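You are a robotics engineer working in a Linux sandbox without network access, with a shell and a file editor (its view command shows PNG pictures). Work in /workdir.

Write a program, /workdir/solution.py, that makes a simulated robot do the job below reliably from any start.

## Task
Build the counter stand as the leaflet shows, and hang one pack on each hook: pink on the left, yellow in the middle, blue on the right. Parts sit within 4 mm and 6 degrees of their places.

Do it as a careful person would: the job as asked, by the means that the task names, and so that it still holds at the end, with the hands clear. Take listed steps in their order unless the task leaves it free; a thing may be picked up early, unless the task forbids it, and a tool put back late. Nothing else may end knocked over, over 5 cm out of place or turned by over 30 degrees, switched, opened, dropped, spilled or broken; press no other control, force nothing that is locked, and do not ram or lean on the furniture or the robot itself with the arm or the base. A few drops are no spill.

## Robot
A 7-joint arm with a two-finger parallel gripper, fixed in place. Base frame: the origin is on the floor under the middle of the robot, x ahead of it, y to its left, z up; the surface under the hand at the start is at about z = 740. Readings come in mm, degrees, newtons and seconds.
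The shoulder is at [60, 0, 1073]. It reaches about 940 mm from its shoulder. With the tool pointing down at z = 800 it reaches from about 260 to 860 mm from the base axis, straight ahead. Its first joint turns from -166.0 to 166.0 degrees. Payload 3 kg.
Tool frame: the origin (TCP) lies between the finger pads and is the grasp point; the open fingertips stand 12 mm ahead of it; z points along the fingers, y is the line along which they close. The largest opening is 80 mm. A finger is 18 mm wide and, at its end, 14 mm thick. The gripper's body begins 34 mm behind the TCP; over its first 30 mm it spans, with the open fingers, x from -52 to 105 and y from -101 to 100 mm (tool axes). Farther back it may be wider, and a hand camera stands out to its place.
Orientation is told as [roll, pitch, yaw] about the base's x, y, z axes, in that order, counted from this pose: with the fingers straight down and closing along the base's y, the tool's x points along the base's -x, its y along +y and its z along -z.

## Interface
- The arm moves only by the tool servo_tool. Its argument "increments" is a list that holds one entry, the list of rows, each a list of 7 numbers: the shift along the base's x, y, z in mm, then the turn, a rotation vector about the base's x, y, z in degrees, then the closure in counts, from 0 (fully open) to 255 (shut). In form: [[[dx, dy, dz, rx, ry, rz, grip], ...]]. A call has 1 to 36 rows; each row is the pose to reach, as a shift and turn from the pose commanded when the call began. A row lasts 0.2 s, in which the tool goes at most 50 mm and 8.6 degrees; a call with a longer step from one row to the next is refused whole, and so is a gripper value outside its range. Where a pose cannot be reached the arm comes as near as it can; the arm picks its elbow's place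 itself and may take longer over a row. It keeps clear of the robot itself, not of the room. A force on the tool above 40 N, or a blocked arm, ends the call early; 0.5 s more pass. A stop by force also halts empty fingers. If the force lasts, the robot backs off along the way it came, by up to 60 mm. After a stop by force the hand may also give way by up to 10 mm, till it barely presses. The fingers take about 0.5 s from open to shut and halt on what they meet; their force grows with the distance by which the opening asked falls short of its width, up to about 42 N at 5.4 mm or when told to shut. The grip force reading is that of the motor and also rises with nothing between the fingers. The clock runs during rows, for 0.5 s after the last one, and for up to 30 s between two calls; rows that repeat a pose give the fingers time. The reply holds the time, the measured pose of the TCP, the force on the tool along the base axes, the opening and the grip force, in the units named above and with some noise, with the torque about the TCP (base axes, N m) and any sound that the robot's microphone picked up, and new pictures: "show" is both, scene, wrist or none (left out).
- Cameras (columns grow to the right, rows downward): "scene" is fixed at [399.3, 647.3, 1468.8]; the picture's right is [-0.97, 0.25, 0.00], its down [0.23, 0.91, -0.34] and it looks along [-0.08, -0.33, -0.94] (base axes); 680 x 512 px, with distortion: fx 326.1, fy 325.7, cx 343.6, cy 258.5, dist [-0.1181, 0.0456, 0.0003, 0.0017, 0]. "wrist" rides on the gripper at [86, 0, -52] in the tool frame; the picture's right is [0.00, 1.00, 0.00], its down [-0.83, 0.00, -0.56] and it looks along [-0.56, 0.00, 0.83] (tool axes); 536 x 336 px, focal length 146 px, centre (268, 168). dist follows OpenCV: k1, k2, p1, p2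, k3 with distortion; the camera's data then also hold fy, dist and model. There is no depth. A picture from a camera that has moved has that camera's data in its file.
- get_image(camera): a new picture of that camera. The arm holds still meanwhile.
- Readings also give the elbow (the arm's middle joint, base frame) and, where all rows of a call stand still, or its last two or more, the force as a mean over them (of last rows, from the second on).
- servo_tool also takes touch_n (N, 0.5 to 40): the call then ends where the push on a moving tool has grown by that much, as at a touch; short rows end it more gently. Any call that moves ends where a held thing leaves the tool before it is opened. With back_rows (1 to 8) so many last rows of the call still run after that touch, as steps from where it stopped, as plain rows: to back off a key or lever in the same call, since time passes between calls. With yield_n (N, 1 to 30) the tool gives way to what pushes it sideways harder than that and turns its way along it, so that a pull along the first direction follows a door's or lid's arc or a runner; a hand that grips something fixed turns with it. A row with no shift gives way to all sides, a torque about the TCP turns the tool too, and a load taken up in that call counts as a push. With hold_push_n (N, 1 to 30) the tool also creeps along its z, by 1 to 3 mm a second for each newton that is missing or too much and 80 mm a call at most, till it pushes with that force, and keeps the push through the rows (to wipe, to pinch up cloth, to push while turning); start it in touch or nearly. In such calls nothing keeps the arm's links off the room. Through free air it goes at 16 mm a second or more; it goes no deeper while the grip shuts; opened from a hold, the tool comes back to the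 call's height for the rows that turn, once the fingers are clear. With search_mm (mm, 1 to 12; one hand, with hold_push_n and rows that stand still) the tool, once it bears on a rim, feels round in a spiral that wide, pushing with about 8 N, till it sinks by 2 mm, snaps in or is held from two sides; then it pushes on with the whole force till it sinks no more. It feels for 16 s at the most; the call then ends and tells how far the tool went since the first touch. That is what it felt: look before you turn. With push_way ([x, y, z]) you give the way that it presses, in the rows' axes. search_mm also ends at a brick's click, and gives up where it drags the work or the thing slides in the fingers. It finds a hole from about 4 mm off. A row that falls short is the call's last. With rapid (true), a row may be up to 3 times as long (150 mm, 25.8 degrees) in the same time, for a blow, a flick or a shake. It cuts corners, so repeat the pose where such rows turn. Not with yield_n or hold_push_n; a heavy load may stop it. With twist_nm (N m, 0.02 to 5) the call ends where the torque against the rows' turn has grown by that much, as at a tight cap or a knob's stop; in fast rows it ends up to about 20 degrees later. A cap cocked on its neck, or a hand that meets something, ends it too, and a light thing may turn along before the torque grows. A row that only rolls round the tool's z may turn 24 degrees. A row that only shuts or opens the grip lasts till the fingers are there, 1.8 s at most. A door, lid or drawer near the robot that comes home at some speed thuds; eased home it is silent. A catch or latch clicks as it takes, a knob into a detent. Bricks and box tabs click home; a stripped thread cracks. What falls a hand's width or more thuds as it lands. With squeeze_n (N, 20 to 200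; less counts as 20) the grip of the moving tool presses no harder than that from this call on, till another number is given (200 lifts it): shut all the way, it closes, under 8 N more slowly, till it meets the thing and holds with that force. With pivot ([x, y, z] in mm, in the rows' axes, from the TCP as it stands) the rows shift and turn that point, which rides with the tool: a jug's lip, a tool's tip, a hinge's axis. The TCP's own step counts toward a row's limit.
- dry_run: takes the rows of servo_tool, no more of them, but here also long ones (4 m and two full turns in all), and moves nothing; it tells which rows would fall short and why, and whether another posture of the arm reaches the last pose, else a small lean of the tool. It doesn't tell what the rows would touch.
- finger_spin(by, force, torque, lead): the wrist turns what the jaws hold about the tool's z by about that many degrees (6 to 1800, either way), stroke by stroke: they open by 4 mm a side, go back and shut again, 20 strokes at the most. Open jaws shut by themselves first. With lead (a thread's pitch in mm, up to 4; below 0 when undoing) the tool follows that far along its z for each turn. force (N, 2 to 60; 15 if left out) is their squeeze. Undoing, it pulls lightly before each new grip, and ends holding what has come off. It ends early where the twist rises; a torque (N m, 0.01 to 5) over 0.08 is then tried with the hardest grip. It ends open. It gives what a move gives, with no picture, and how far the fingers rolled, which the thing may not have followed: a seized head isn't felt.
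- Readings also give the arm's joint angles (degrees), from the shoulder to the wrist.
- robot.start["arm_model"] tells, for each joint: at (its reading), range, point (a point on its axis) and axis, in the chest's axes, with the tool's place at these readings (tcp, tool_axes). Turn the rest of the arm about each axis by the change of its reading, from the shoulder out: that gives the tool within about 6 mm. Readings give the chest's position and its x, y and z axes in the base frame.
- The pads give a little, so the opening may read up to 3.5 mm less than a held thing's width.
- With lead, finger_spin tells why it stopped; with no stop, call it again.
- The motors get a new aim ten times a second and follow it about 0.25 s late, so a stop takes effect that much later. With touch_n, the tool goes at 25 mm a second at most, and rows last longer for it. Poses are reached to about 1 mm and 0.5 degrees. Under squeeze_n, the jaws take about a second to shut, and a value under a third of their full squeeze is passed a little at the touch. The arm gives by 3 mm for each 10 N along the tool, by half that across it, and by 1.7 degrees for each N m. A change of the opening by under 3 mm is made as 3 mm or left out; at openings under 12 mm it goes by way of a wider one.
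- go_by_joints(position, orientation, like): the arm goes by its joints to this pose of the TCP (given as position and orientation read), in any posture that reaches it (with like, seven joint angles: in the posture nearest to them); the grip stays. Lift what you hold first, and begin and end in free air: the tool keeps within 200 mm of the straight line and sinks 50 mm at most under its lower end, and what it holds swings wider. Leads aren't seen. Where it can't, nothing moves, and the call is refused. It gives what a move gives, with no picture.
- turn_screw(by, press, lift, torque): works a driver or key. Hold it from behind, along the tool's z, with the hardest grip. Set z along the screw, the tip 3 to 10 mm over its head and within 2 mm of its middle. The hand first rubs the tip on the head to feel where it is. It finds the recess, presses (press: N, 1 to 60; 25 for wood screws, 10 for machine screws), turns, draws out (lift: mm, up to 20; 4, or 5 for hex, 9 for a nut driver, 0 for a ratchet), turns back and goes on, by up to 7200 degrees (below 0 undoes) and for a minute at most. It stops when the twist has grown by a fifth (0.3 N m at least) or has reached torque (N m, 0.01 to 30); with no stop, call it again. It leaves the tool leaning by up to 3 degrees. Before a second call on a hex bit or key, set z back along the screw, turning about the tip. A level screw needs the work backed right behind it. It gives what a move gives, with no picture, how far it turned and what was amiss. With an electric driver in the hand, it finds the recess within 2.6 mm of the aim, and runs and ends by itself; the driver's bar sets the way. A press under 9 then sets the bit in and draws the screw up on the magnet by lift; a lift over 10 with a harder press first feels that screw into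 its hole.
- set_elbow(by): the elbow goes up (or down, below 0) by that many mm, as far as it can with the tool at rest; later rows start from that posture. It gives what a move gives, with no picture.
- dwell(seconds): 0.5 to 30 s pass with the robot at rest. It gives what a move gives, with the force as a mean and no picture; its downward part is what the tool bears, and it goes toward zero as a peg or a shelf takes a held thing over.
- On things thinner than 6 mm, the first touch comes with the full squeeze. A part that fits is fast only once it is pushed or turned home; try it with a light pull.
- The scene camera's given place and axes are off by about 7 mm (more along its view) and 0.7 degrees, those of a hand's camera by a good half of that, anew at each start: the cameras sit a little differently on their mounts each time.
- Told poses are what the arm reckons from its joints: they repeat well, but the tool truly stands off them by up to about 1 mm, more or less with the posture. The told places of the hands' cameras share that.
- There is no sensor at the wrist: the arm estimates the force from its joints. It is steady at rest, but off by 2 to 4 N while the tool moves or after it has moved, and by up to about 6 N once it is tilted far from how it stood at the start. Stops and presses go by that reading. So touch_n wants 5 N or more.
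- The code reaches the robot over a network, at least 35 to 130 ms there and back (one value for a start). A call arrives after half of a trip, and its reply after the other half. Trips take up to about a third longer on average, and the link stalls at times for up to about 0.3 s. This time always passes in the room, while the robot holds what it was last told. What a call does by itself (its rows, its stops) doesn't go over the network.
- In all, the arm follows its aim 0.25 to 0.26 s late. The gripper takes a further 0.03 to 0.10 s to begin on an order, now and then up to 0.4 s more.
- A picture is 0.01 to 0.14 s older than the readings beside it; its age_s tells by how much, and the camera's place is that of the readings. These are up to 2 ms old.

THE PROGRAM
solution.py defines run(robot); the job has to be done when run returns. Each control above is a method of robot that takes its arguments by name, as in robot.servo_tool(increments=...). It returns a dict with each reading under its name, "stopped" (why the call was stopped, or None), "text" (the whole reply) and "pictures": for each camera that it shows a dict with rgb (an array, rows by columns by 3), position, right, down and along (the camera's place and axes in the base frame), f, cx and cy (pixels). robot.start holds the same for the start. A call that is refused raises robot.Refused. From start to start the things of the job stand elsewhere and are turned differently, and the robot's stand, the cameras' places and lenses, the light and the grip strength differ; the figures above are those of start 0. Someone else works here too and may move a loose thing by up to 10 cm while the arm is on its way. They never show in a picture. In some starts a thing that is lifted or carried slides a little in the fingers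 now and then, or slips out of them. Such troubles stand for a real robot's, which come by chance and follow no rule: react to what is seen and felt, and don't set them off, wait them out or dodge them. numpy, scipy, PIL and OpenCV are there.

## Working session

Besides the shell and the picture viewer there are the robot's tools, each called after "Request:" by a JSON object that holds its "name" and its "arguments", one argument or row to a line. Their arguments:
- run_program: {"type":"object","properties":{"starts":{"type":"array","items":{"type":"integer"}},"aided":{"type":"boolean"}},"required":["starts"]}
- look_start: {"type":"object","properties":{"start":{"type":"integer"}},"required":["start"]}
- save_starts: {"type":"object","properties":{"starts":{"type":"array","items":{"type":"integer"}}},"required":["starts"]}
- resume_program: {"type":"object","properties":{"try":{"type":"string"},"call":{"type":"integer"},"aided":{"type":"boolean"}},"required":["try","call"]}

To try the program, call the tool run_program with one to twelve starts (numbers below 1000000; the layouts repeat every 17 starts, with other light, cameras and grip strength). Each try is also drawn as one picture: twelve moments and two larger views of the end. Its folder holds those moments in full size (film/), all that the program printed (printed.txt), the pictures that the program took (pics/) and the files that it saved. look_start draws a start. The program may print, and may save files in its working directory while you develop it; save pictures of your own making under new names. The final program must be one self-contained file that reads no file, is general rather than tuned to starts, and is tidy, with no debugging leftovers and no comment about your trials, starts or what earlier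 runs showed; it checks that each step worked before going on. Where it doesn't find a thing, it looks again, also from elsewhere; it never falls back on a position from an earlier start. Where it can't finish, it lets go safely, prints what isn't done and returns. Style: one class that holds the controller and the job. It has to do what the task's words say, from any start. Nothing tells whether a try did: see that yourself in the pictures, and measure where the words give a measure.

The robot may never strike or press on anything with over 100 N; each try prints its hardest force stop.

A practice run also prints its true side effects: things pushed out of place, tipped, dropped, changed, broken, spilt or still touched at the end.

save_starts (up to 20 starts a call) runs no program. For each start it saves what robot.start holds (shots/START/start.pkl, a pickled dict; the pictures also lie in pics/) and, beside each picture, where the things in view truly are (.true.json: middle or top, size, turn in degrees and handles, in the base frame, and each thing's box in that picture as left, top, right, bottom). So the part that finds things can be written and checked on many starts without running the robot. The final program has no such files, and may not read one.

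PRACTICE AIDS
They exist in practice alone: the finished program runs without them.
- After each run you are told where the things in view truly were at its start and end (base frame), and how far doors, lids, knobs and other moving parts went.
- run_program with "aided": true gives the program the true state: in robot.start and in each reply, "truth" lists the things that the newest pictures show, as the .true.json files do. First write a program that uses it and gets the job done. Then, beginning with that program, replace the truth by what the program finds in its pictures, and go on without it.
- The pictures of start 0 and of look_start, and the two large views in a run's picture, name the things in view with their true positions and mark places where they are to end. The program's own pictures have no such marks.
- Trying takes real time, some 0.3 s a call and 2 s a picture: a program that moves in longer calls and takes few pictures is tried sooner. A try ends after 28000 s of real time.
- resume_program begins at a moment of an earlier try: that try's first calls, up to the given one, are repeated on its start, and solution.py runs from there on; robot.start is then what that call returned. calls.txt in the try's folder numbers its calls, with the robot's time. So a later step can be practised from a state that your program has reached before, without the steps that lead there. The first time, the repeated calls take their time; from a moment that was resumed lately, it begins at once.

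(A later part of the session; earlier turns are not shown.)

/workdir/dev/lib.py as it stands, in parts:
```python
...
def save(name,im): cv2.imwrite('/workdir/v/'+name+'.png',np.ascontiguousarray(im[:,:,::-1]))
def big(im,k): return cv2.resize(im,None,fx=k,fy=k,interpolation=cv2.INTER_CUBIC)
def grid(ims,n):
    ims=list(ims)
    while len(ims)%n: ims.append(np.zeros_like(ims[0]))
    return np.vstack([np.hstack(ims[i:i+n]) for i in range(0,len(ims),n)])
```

Request:
{"name": "run_program", "arguments": {
  "starts": [4],
  "aided": true
}}

```text
start 4: the program ran to its end; ended at 78 s after 41 calls; force stops 4, the hardest at 49 N; side effects: none; picture: runs/005_start4/film.png
truly, at the start (base frame, mm): stand upright middle [650.0, -400.0, 890.0], turned -90.0 degrees; stand upright middle [650.0, -480.0, 890.0], turned -90.0 degrees; notched bar middle [516.0, 85.0, 759.0], turned 0.0 degrees; display hook middle [554.0, -375.0, 781.0], turned -90.0 degrees; hair clip pack middle [402.0, -470.0, 794.0], turned -90.0 degrees; display hook middle [554.0, -415.0, 781.0], turned -90.0 degrees; hair band pack middle [402.0, -550.0, 794.0], turned -90.0 degrees; display hook middle [554.0, -455.0, 781.0], turned -90.0 degrees; hair pin pack middle [402.0, -390.0, 794.0], turned -90.0 degrees; notched bar middle [516.0, 135.0, 759.0], turned 0.0 degrees; display hook middle [554.0, -495.0, 781.0], turned -90.0 degrees; hair clip pack middle [460.0, -550.0, 794.0], turned -90.0 degrees; display hook middle [554.0, -535.0, 781.0], turned -90.0 degrees; hair band pack middle [460.0, -390.0, 794.0], turned -90.0 degrees; display hook middle [554.0, -575.0, 781.0], turned -90.0 degrees; hair pin pack middle [460.0, -470.0, 794.0], turned -90.0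 degrees
truly, at the end (base frame, mm): stand upright middle [650.0, -400.0, 890.0], turned -90.0 degrees; stand upright middle [650.0, -480.0, 890.0], turned -90.0 degrees; notched bar middle [516.0, 85.0, 759.0], turned 0.0 degrees; display hook middle [554.0, -375.0, 781.0], turned -90.0 degrees; hair clip pack middle [402.0, -470.0, 794.0], turned -90.0 degrees; display hook middle [554.0, -415.0, 781.0], turned -90.0 degrees; hair band pack middle [402.0, -550.0, 794.0], turned -90.0 degrees; display hook middle [554.0, -455.0, 781.0], turned -90.0 degrees; hair pin pack middle [402.0, -390.0, 794.0], turned -90.0 degrees; notched bar middle [516.0, 135.0, 759.0], turned 0.0 degrees; display hook middle [554.0, -495.0, 781.0], turned -90.0 degrees; hair clip pack middle [460.0, -550.0, 794.0], turned -90.0 degrees; display hook middle [554.0, -535.0, 781.0], turned -90.0 degrees; hair band pack middle [462.0, -390.0, 794.0], turned -90.0 degrees; display hook middle [554.0, -575.0, 781.0], turned -90.0 degrees; hair pin pack middle [460.0, -470.0, 794.0], turned -90.0 degrees
30.3, -13.9, 119.8, 12.1, 33.2, 37.7]
move [ 560.8 -310.8  948. ] err [0.1 0.5 1. ] [0.6, -0.3, -44.4] F [-1.0, 1.2, -0.2] open 80.0 None [-23.2, 15.4, -9.0, 117.7, 3.9, 46.7, 9.8]
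move [ 563.  -470.   871.7] err [-0.4 -0.2  1.8] [1.0, 19.7, 0.8] F [-0.7, 1.8, -1.9] open 80.0 None [-34.5, 47.7, -7.7, 74.6, -6.7, 73.7, -38.4]
move [ 583.  -470.   821.7] err [-9.9 -6.2 33.5] [-1.2, 14.1, 0.4] F [-5.7, 2.0, 2.3] open 80.0 stopped in row 3: the force on the tool passed its limit at 40 N (the readings are from after the stop); the commanded pose is now the measured one [-35.4, 47.4, -6.9, 78.3, -5.6, 64.5, -38.3]
move [ 386. -470.  898.] err [-0.8  1.3  0.4] [0.8, 1.5, -0.1] F [0.4, 2.7, -1.4] open 80.0 None [-47.9, 18.3, -7.3, 121.6, 2.2, 41.8, -56.4]
move [ 389.9 -470.   859.2] err [-1.4  0.8  0.6] [0.4, -23.3, -0.1] F [0.4, 0.4, -0.5] open 80.0 None [-66.1, 21.1, 10.1, 128.0, 42.1, 24.3, -94.7]
move [ 376. -470.  948.] err [-1.2  1.   0.3] [0.7, 1.5, -0.2] F [0.0, 1.4, -0.7] open 80.0 None [-50.1, 12.4, -6.0, 121.6, 0.6, 47.6, -56.1]
move [ 586. -440. 1098.] err [-0.8  1.1  0.1] [0.7, 1.5, -0.2] F [-0.8, 1.7, -2.1] open 80.0 None [-39.0, 25.3, -1.0, 79.2, 0.0, 77.1, -39.7]
move [ 686. -400. 1058.] err [-0.8  1.2  0.5] [0.7, 1.5, -0.2] F [-0.4, 1.4, -1.0] open 80.0 None [-32.8, 40.2, 0.6, 61.0, -0.6, 80.5, -32.0]
move [ 726. -400. 1038.] err [-0.9  1.2  0.4] [0.7, 1.5, -0.2] F [-0.4, 1.2, -0.8] open 80.0 None [-31.2, 54.2, 0.7, 39.5, -0.8, 87.8, -30.5]
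move [ 679.4 -400.8 1068. ] err [-0.8  0.8  0.3] [0.8, 1.6, -70.1] F [-0.3, 0.6, -0.9] open 80.0 None [-27.4, 38.1, -9.3, 63.6, 7.4, 79.7, 33.9]
move [ 586. -400. 1068.] err [-0.6  1.1  0.1] [0.7, 1.6, -0.1] F [-0.8, 0.5, -0.2] open 80.0 None [-35.4, 20.9, -2.1, 90.1, 0.3, 70.7, -37.3]
move [ 630.5 -400.  1038. ] err [-0.3  1.1  0.4] [0.6, -28.5, -0.3] F [0.0, 1.6, -0.6] open 80.0 None [-44.8, 18.2, 8.4, 106.7, 25.9, 35.2, -55.9]
move [ 619.3 -400.   965.4] err [-1.1  1.5  0.6] [0.5, -38.4, -0.1] F [0.7, 0.8, 0.1] open 80.0 None [-53.5, 23.0, 18.8, 113.3, 49.8, 20.7, -81.6]
move [ 585.4 -349.3  980.5] err [-1.   1.3  0.1] [0.5, -18.2, -30.2] F [-0.6, 1.9, -1.7] open 80.0 None [-25.0, 13.1, -8.7, 121.9, 7.6, 27.2, -9.2]
move [ 626.  -337.1  998. ] err [-1.  1.  1.] [0.6, -28.4, -75.0] F [-1.4, 1.0, -2.1] open 80.0 None [-0.4, 17.8, -29.5, 115.6, -23.1, 30.8, 65.7]
move [ 637.4 -359.   878. ] err [-1.1  1.2  0.4] [0.6, -28.5, -80.0] F [-1.9, 0.4, -1.7] open 80.0 None [-3.1, 34.8, -28.7, 111.2, -19.2, 21.1, 72.0]
```

```bash
cd /workdir/dev; grep -n stopped ../runs/005_start4/printed.txt | cut -c1-260; ls ../runs/005_start4 | head -60 | tr '\n' ' '; cat >> lib.py <<'EOF'
def shot(run,n):
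    import glob
    d=glob.glob(f'/workdir/runs/{run:03d}_*')[0]
    return pickle.load(open(f'{d}/shot{n:03d}.pkl','rb'))
def W(run,n): return shot(run,n)['pictures']['wrist']
def bright(im,g=0.7): return (255*np.clip(im/200.,0,1)**g).astype(np.uint8)
def lab(im,t):
    im=np.ascontiguousarray(im); cv2.putText(im,str(t),(5,22),0,0.8,(255,255,0),2); return im
EOF
python3 -c "
from lib import *
ims=[lab(bright(W(5,n)['rgb'][::-1,::-1]),n) for n in range(1,40)]
save('a',grid(ims[:4],2)); save('b',grid(ims[4:21],4)); save('c',grid(ims[21:],4))
save('a',big(grid(ims[:4],2),1.8))
"
```

```text
11:move [548.5 -40.  752. ] err [24.1 13.3 16.9] [0.0, 19.4, -0.2] F [-1.0, 0.1, -0.9] open 80.0 stopped in row 4: the force on the tool passed its limit at 40 N (the readings are from after the stop); the commanded pose is now the measured one [11.9, 34.5, -1
15:move [560.   6. 788.] err [ -0.5 -15.3  12.7] [0.0, 0.0, 89.9] F [-0.1, 0.9, -1.5] open 80.0 stopped in row 5: the force on the tool passed its limit at 40 N (the readings are from after the stop); the commanded pose is now the measured one [1.8, 22.0, -2.5
25:move [ 524.9 -384.7  788. ] err [-8.8 36.2 21.5] [-1.7, 1.1, -83.2] F [-2.4, 5.1, 1.0] open 80.0 stopped in row 5: the force on the tool passed its limit at 49 N (the readings are from after the stop); the commanded pose is now the measured one [-23.0, 30.3
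28:move [ 583.  -470.   821.7] err [-9.9 -6.2 33.5] [-1.2, 14.1, 0.4] F [-5.7, 2.0, 2.3] open 80.0 stopped in row 3: the force on the tool passed its limit at 40 N (the readings are from after the stop); the commanded pose is now the measured one [-35.4, 47.4,
calls.txt film film.png pics printed.txt shot001.pkl shot002.pkl shot003.pkl shot004.pkl shot005.pkl shot006.pkl shot007.pkl shot008.pkl shot009.pkl shot010.pkl shot011.pkl shot012.pkl shot013.pkl shot014.pkl shot015.pkl shot016.pkl shot017.pkl shot018.pkl shot019.pkl shot020.pkl shot021.pkl shot022.pkl shot023.pkl shot024.pkl shot025.pkl shot026.pkl shot027.pkl shot028.pkl shot029.pkl shot030.pkl shot031.pkl shot032.pkl shot033.pkl shot034.pkl shot035.pkl shot036.pkl shot037.pkl shot038.pkl shot039.pkl solution.py 
```

View /workdir/v/a.png

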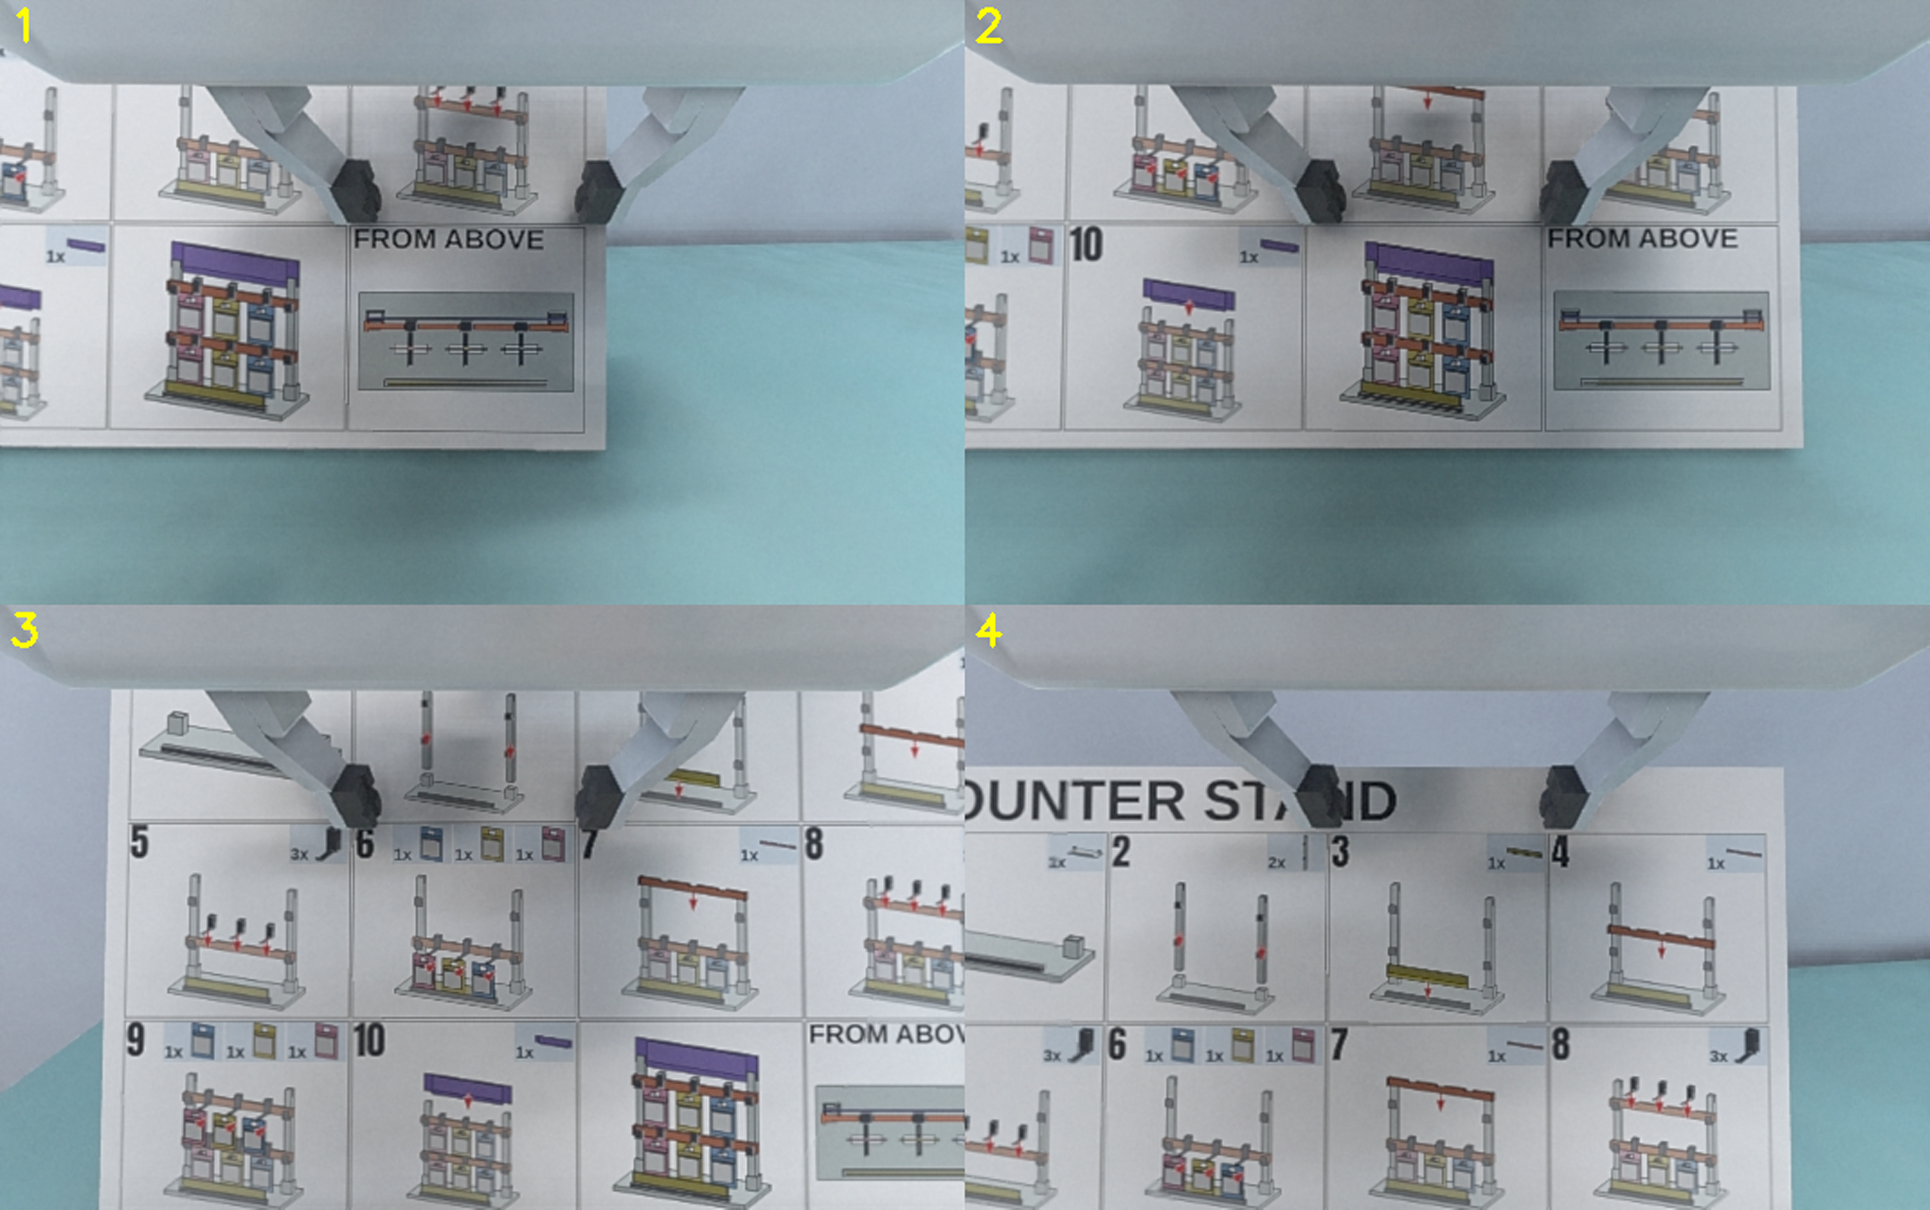

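View /workdir/v/b.png

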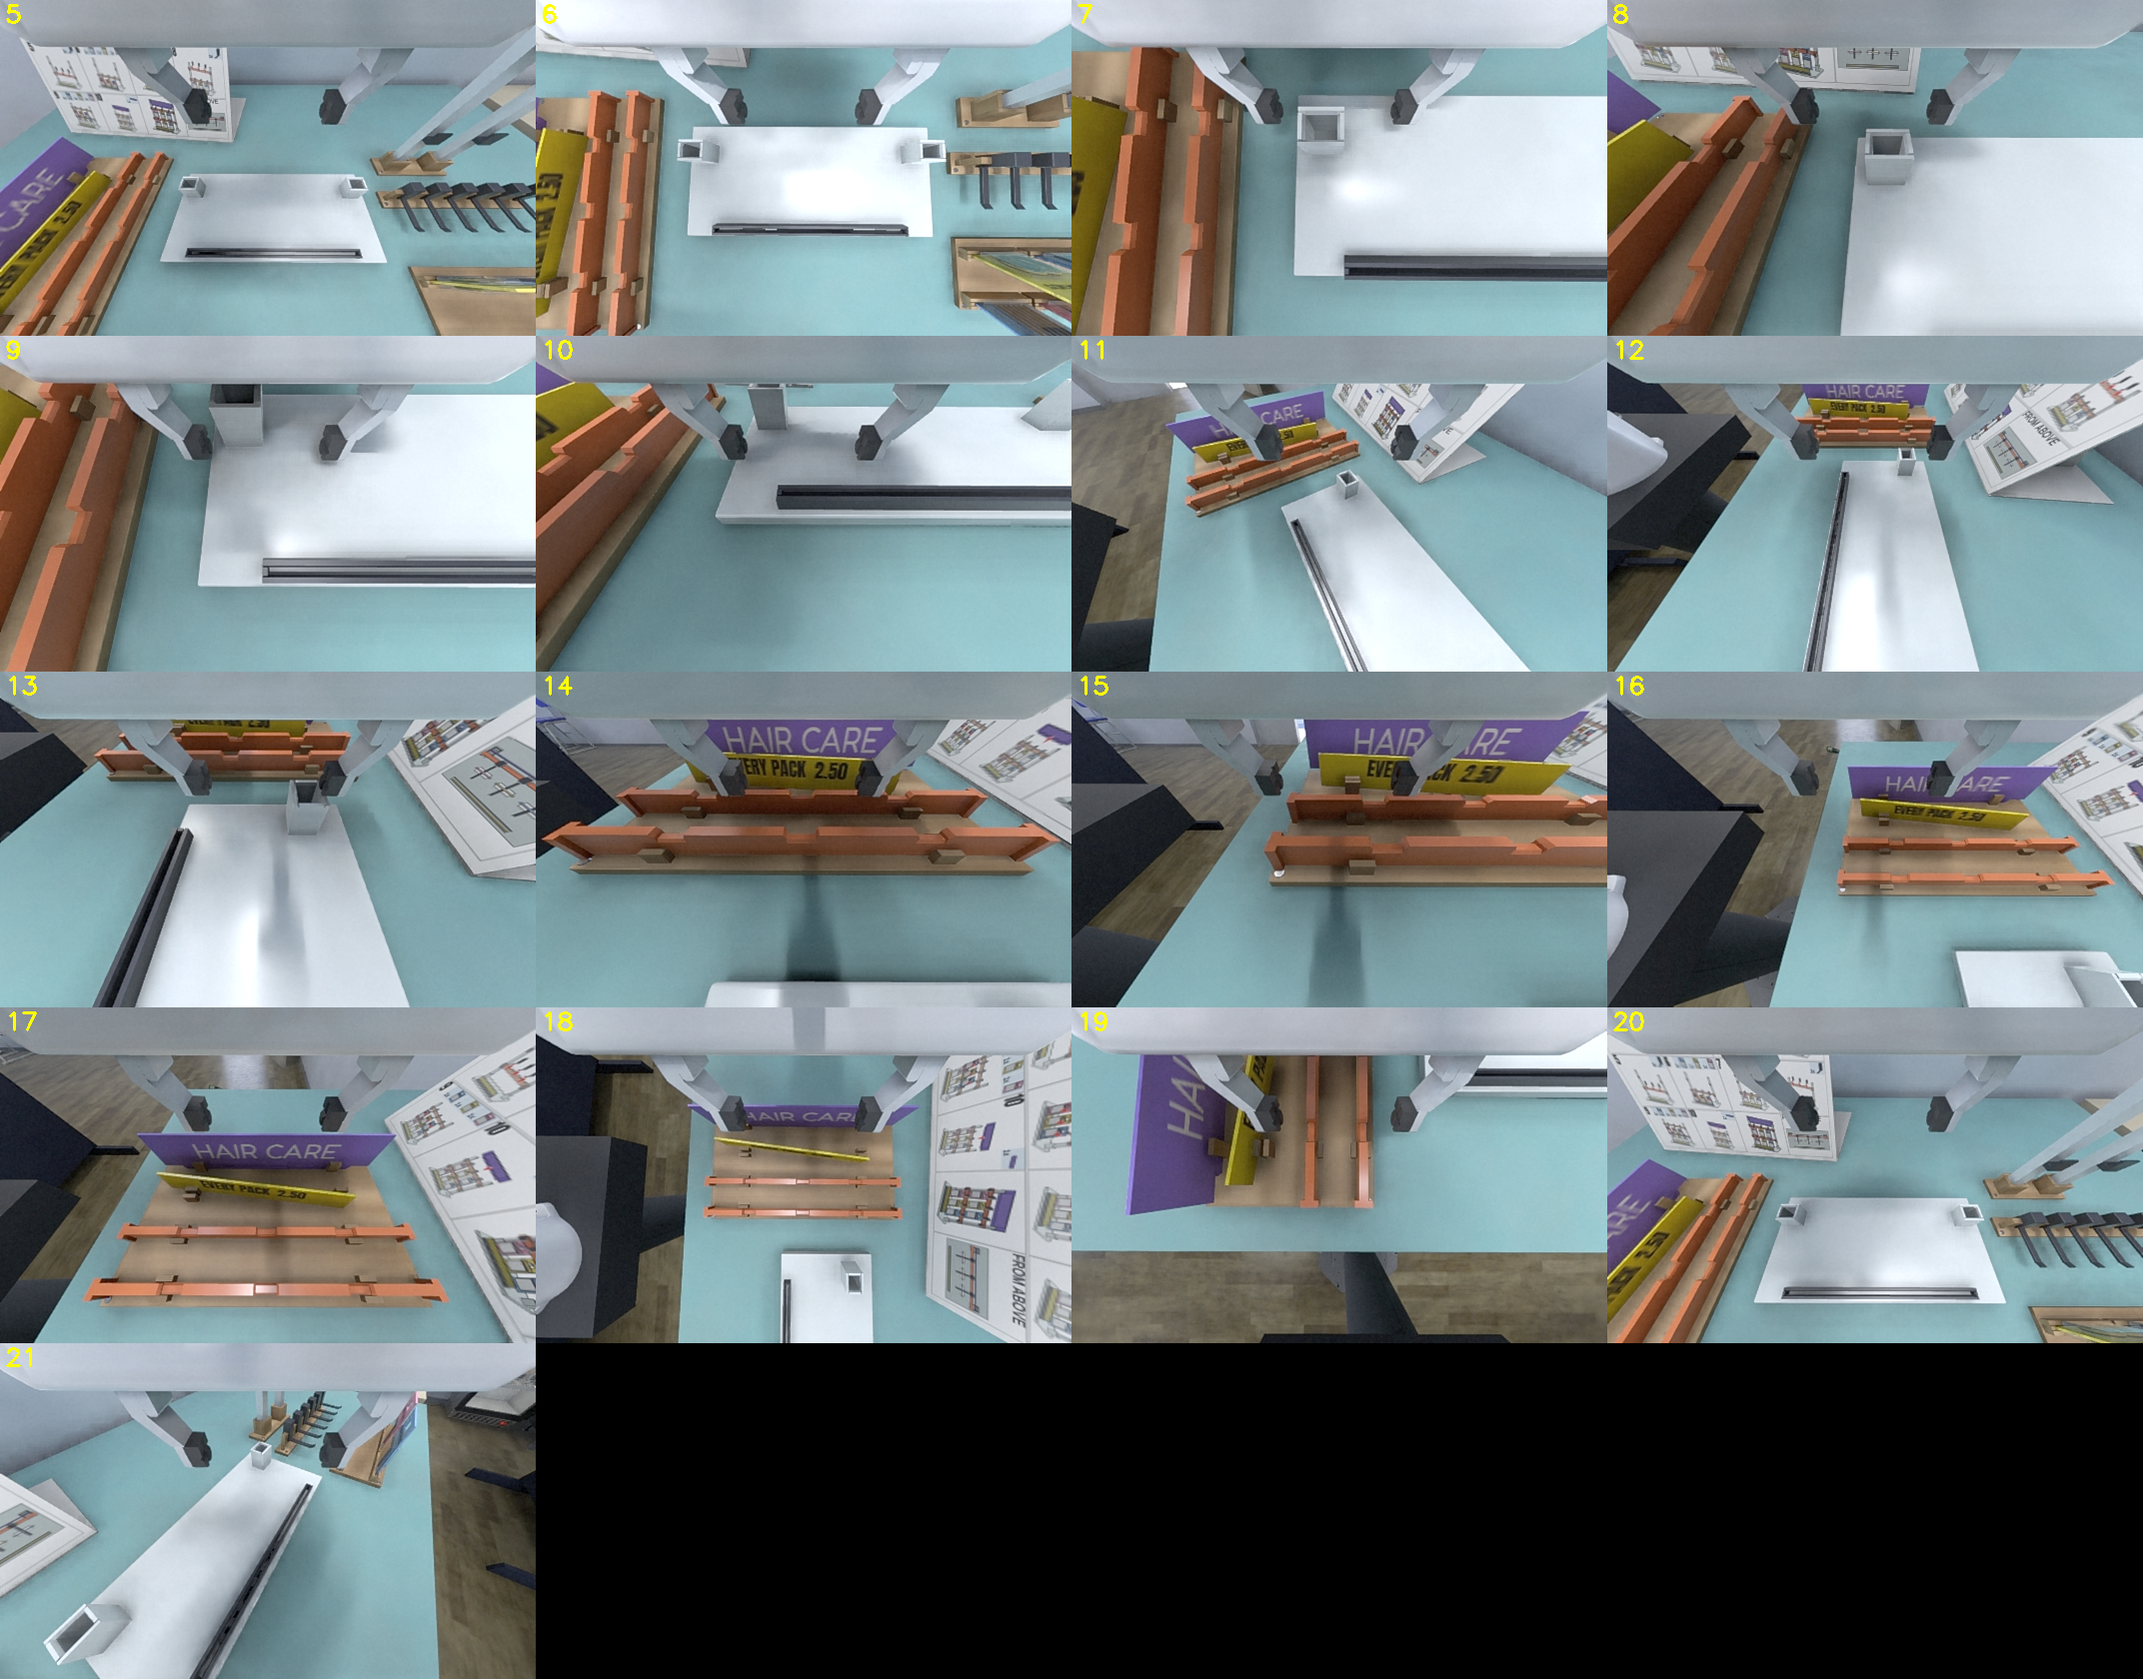

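View /workdir/v/c.png

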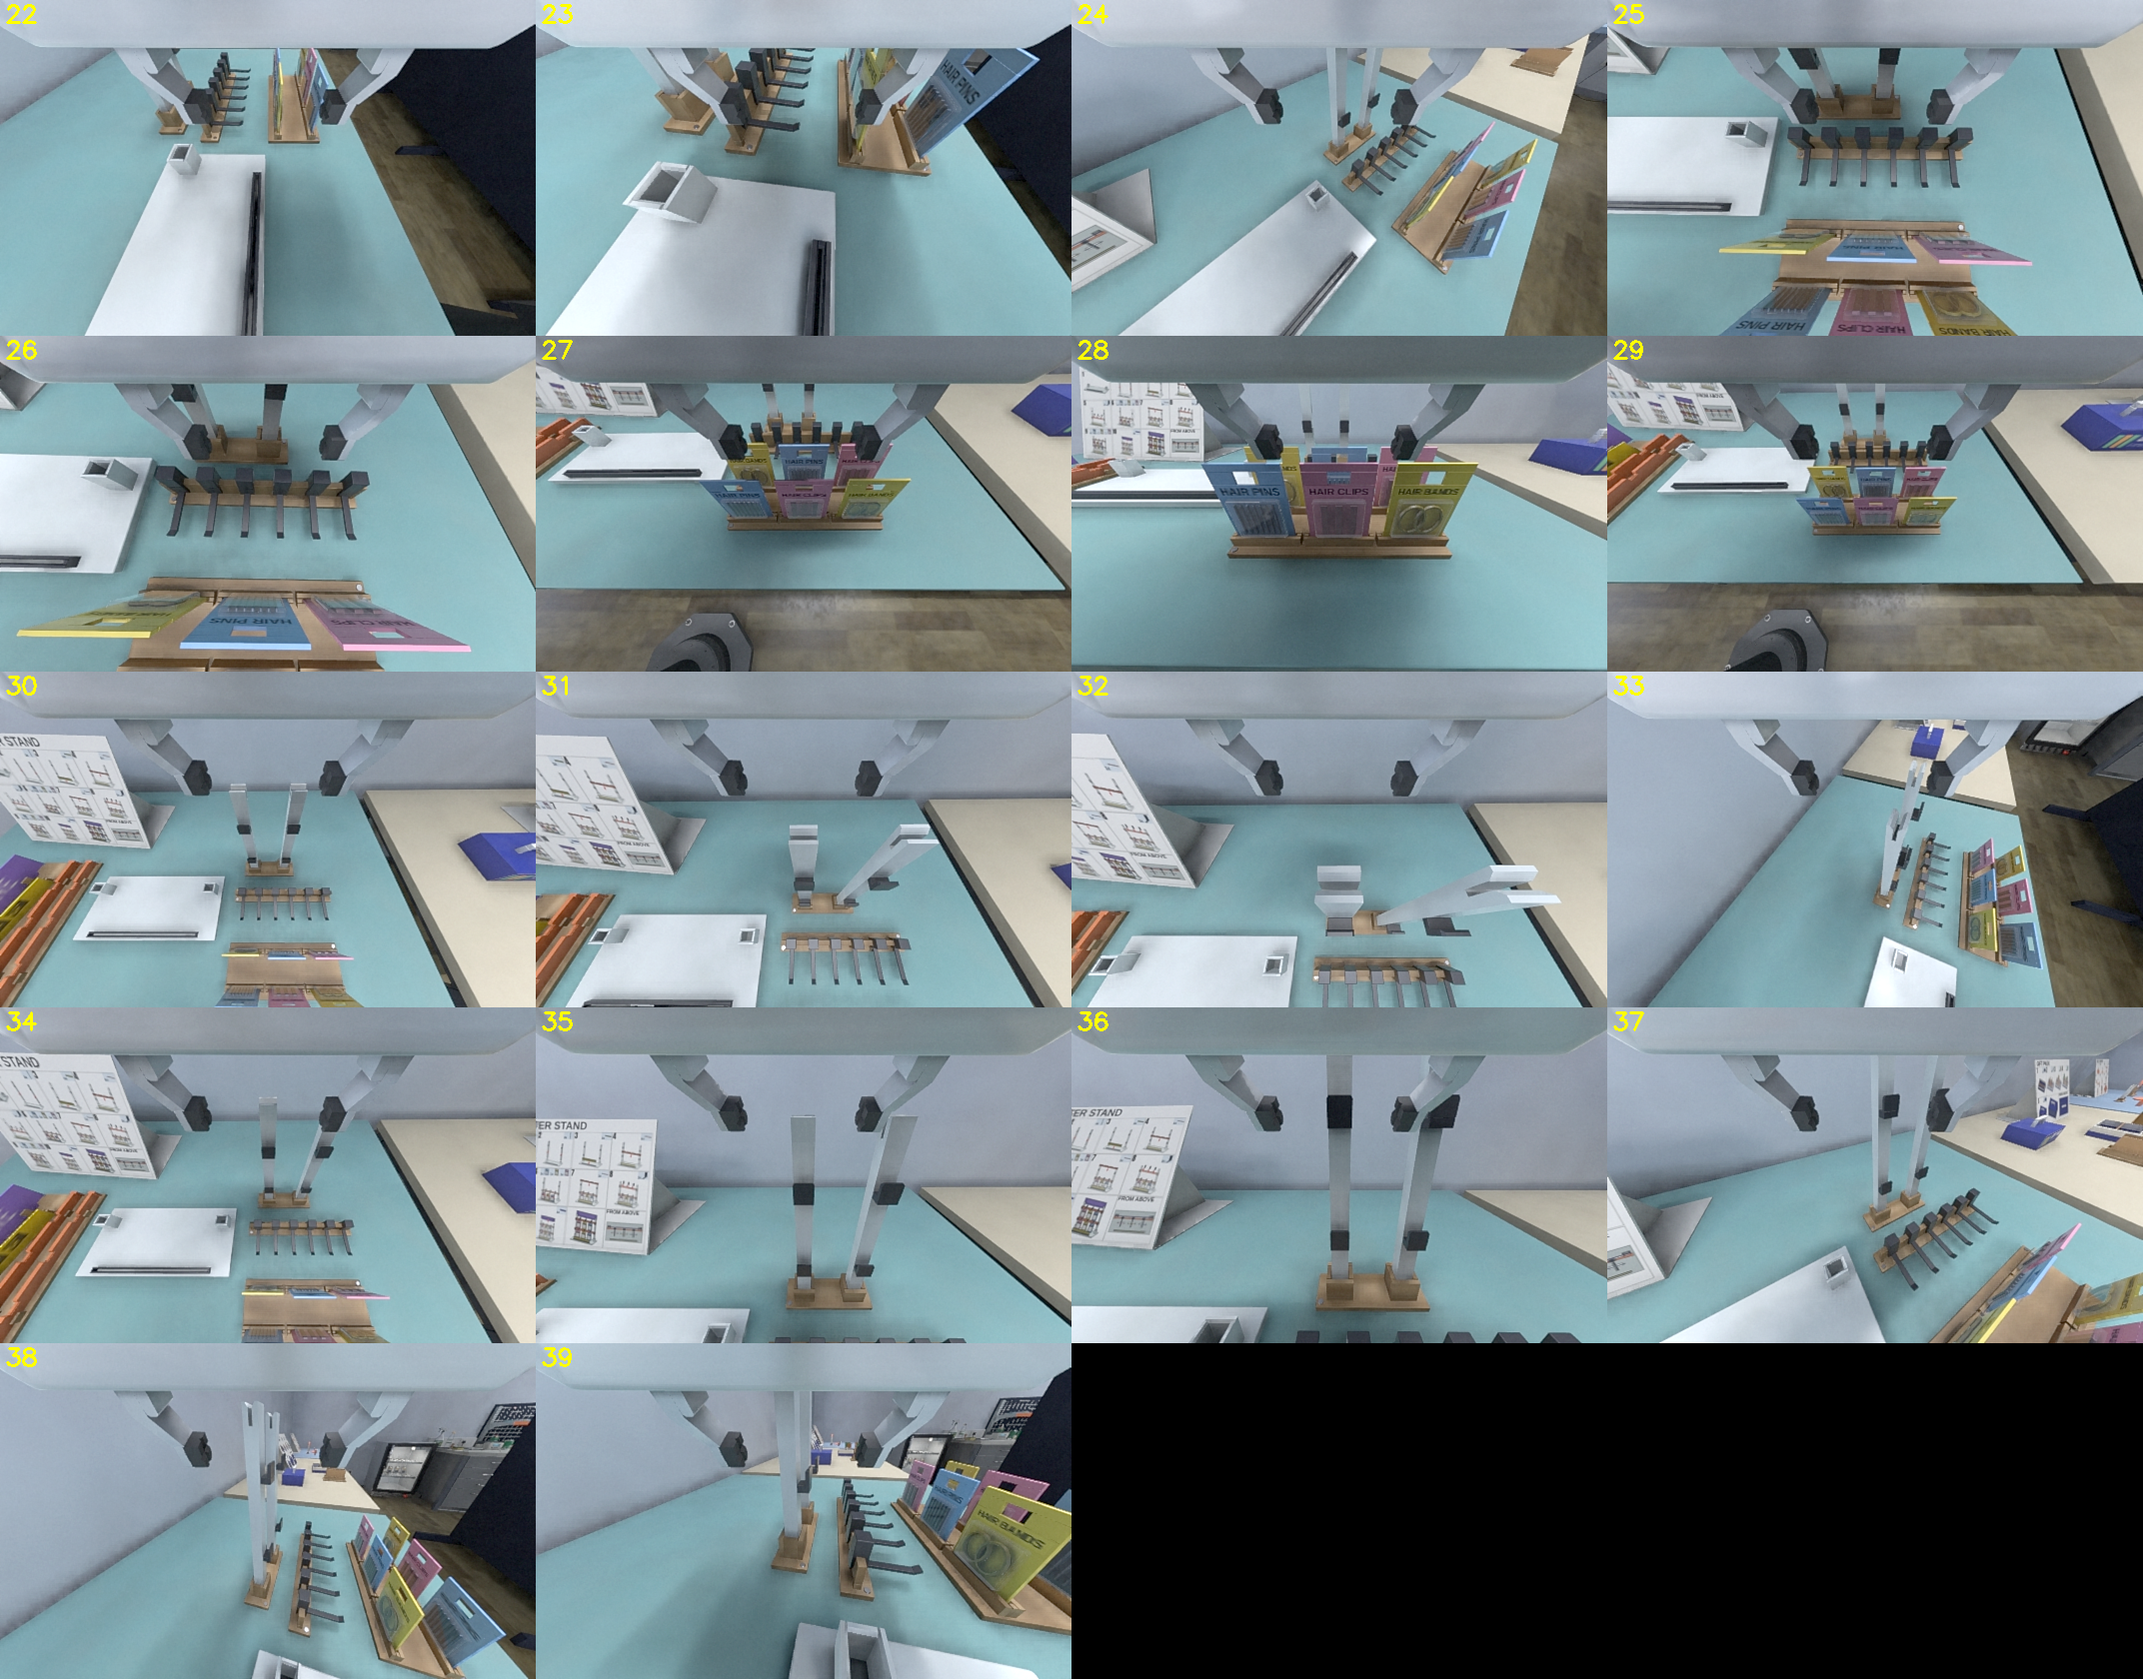

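```bash
cd /workdir/dev; cat >> lib.py <<'EOF'
def crop(c,x,y,w,h,k,flip=True):
    im=c['rgb'][::-1,::-1] if flip else c['rgb']
    im=np.pad(im,((200,200),(200,200),(0,0)))
    return big(bright(im[y+200:y+h+200,x+200:x+w+200]),k)
EOF
python3 -c "
from lib import *
L=[(8,230,110),(23,70,145),(39,200,250),(10,215,120),(9,230,195),(15,175,150),(23,170,60),(39,215,175),(32,220,180),(38,205,50),(39,160,100),(28,215,110)]
save('a',grid([lab(crop(W(5,n),x,y,110,90,4.5),n) for n,x,y in L],4))
"
```

```text
(no output)
```

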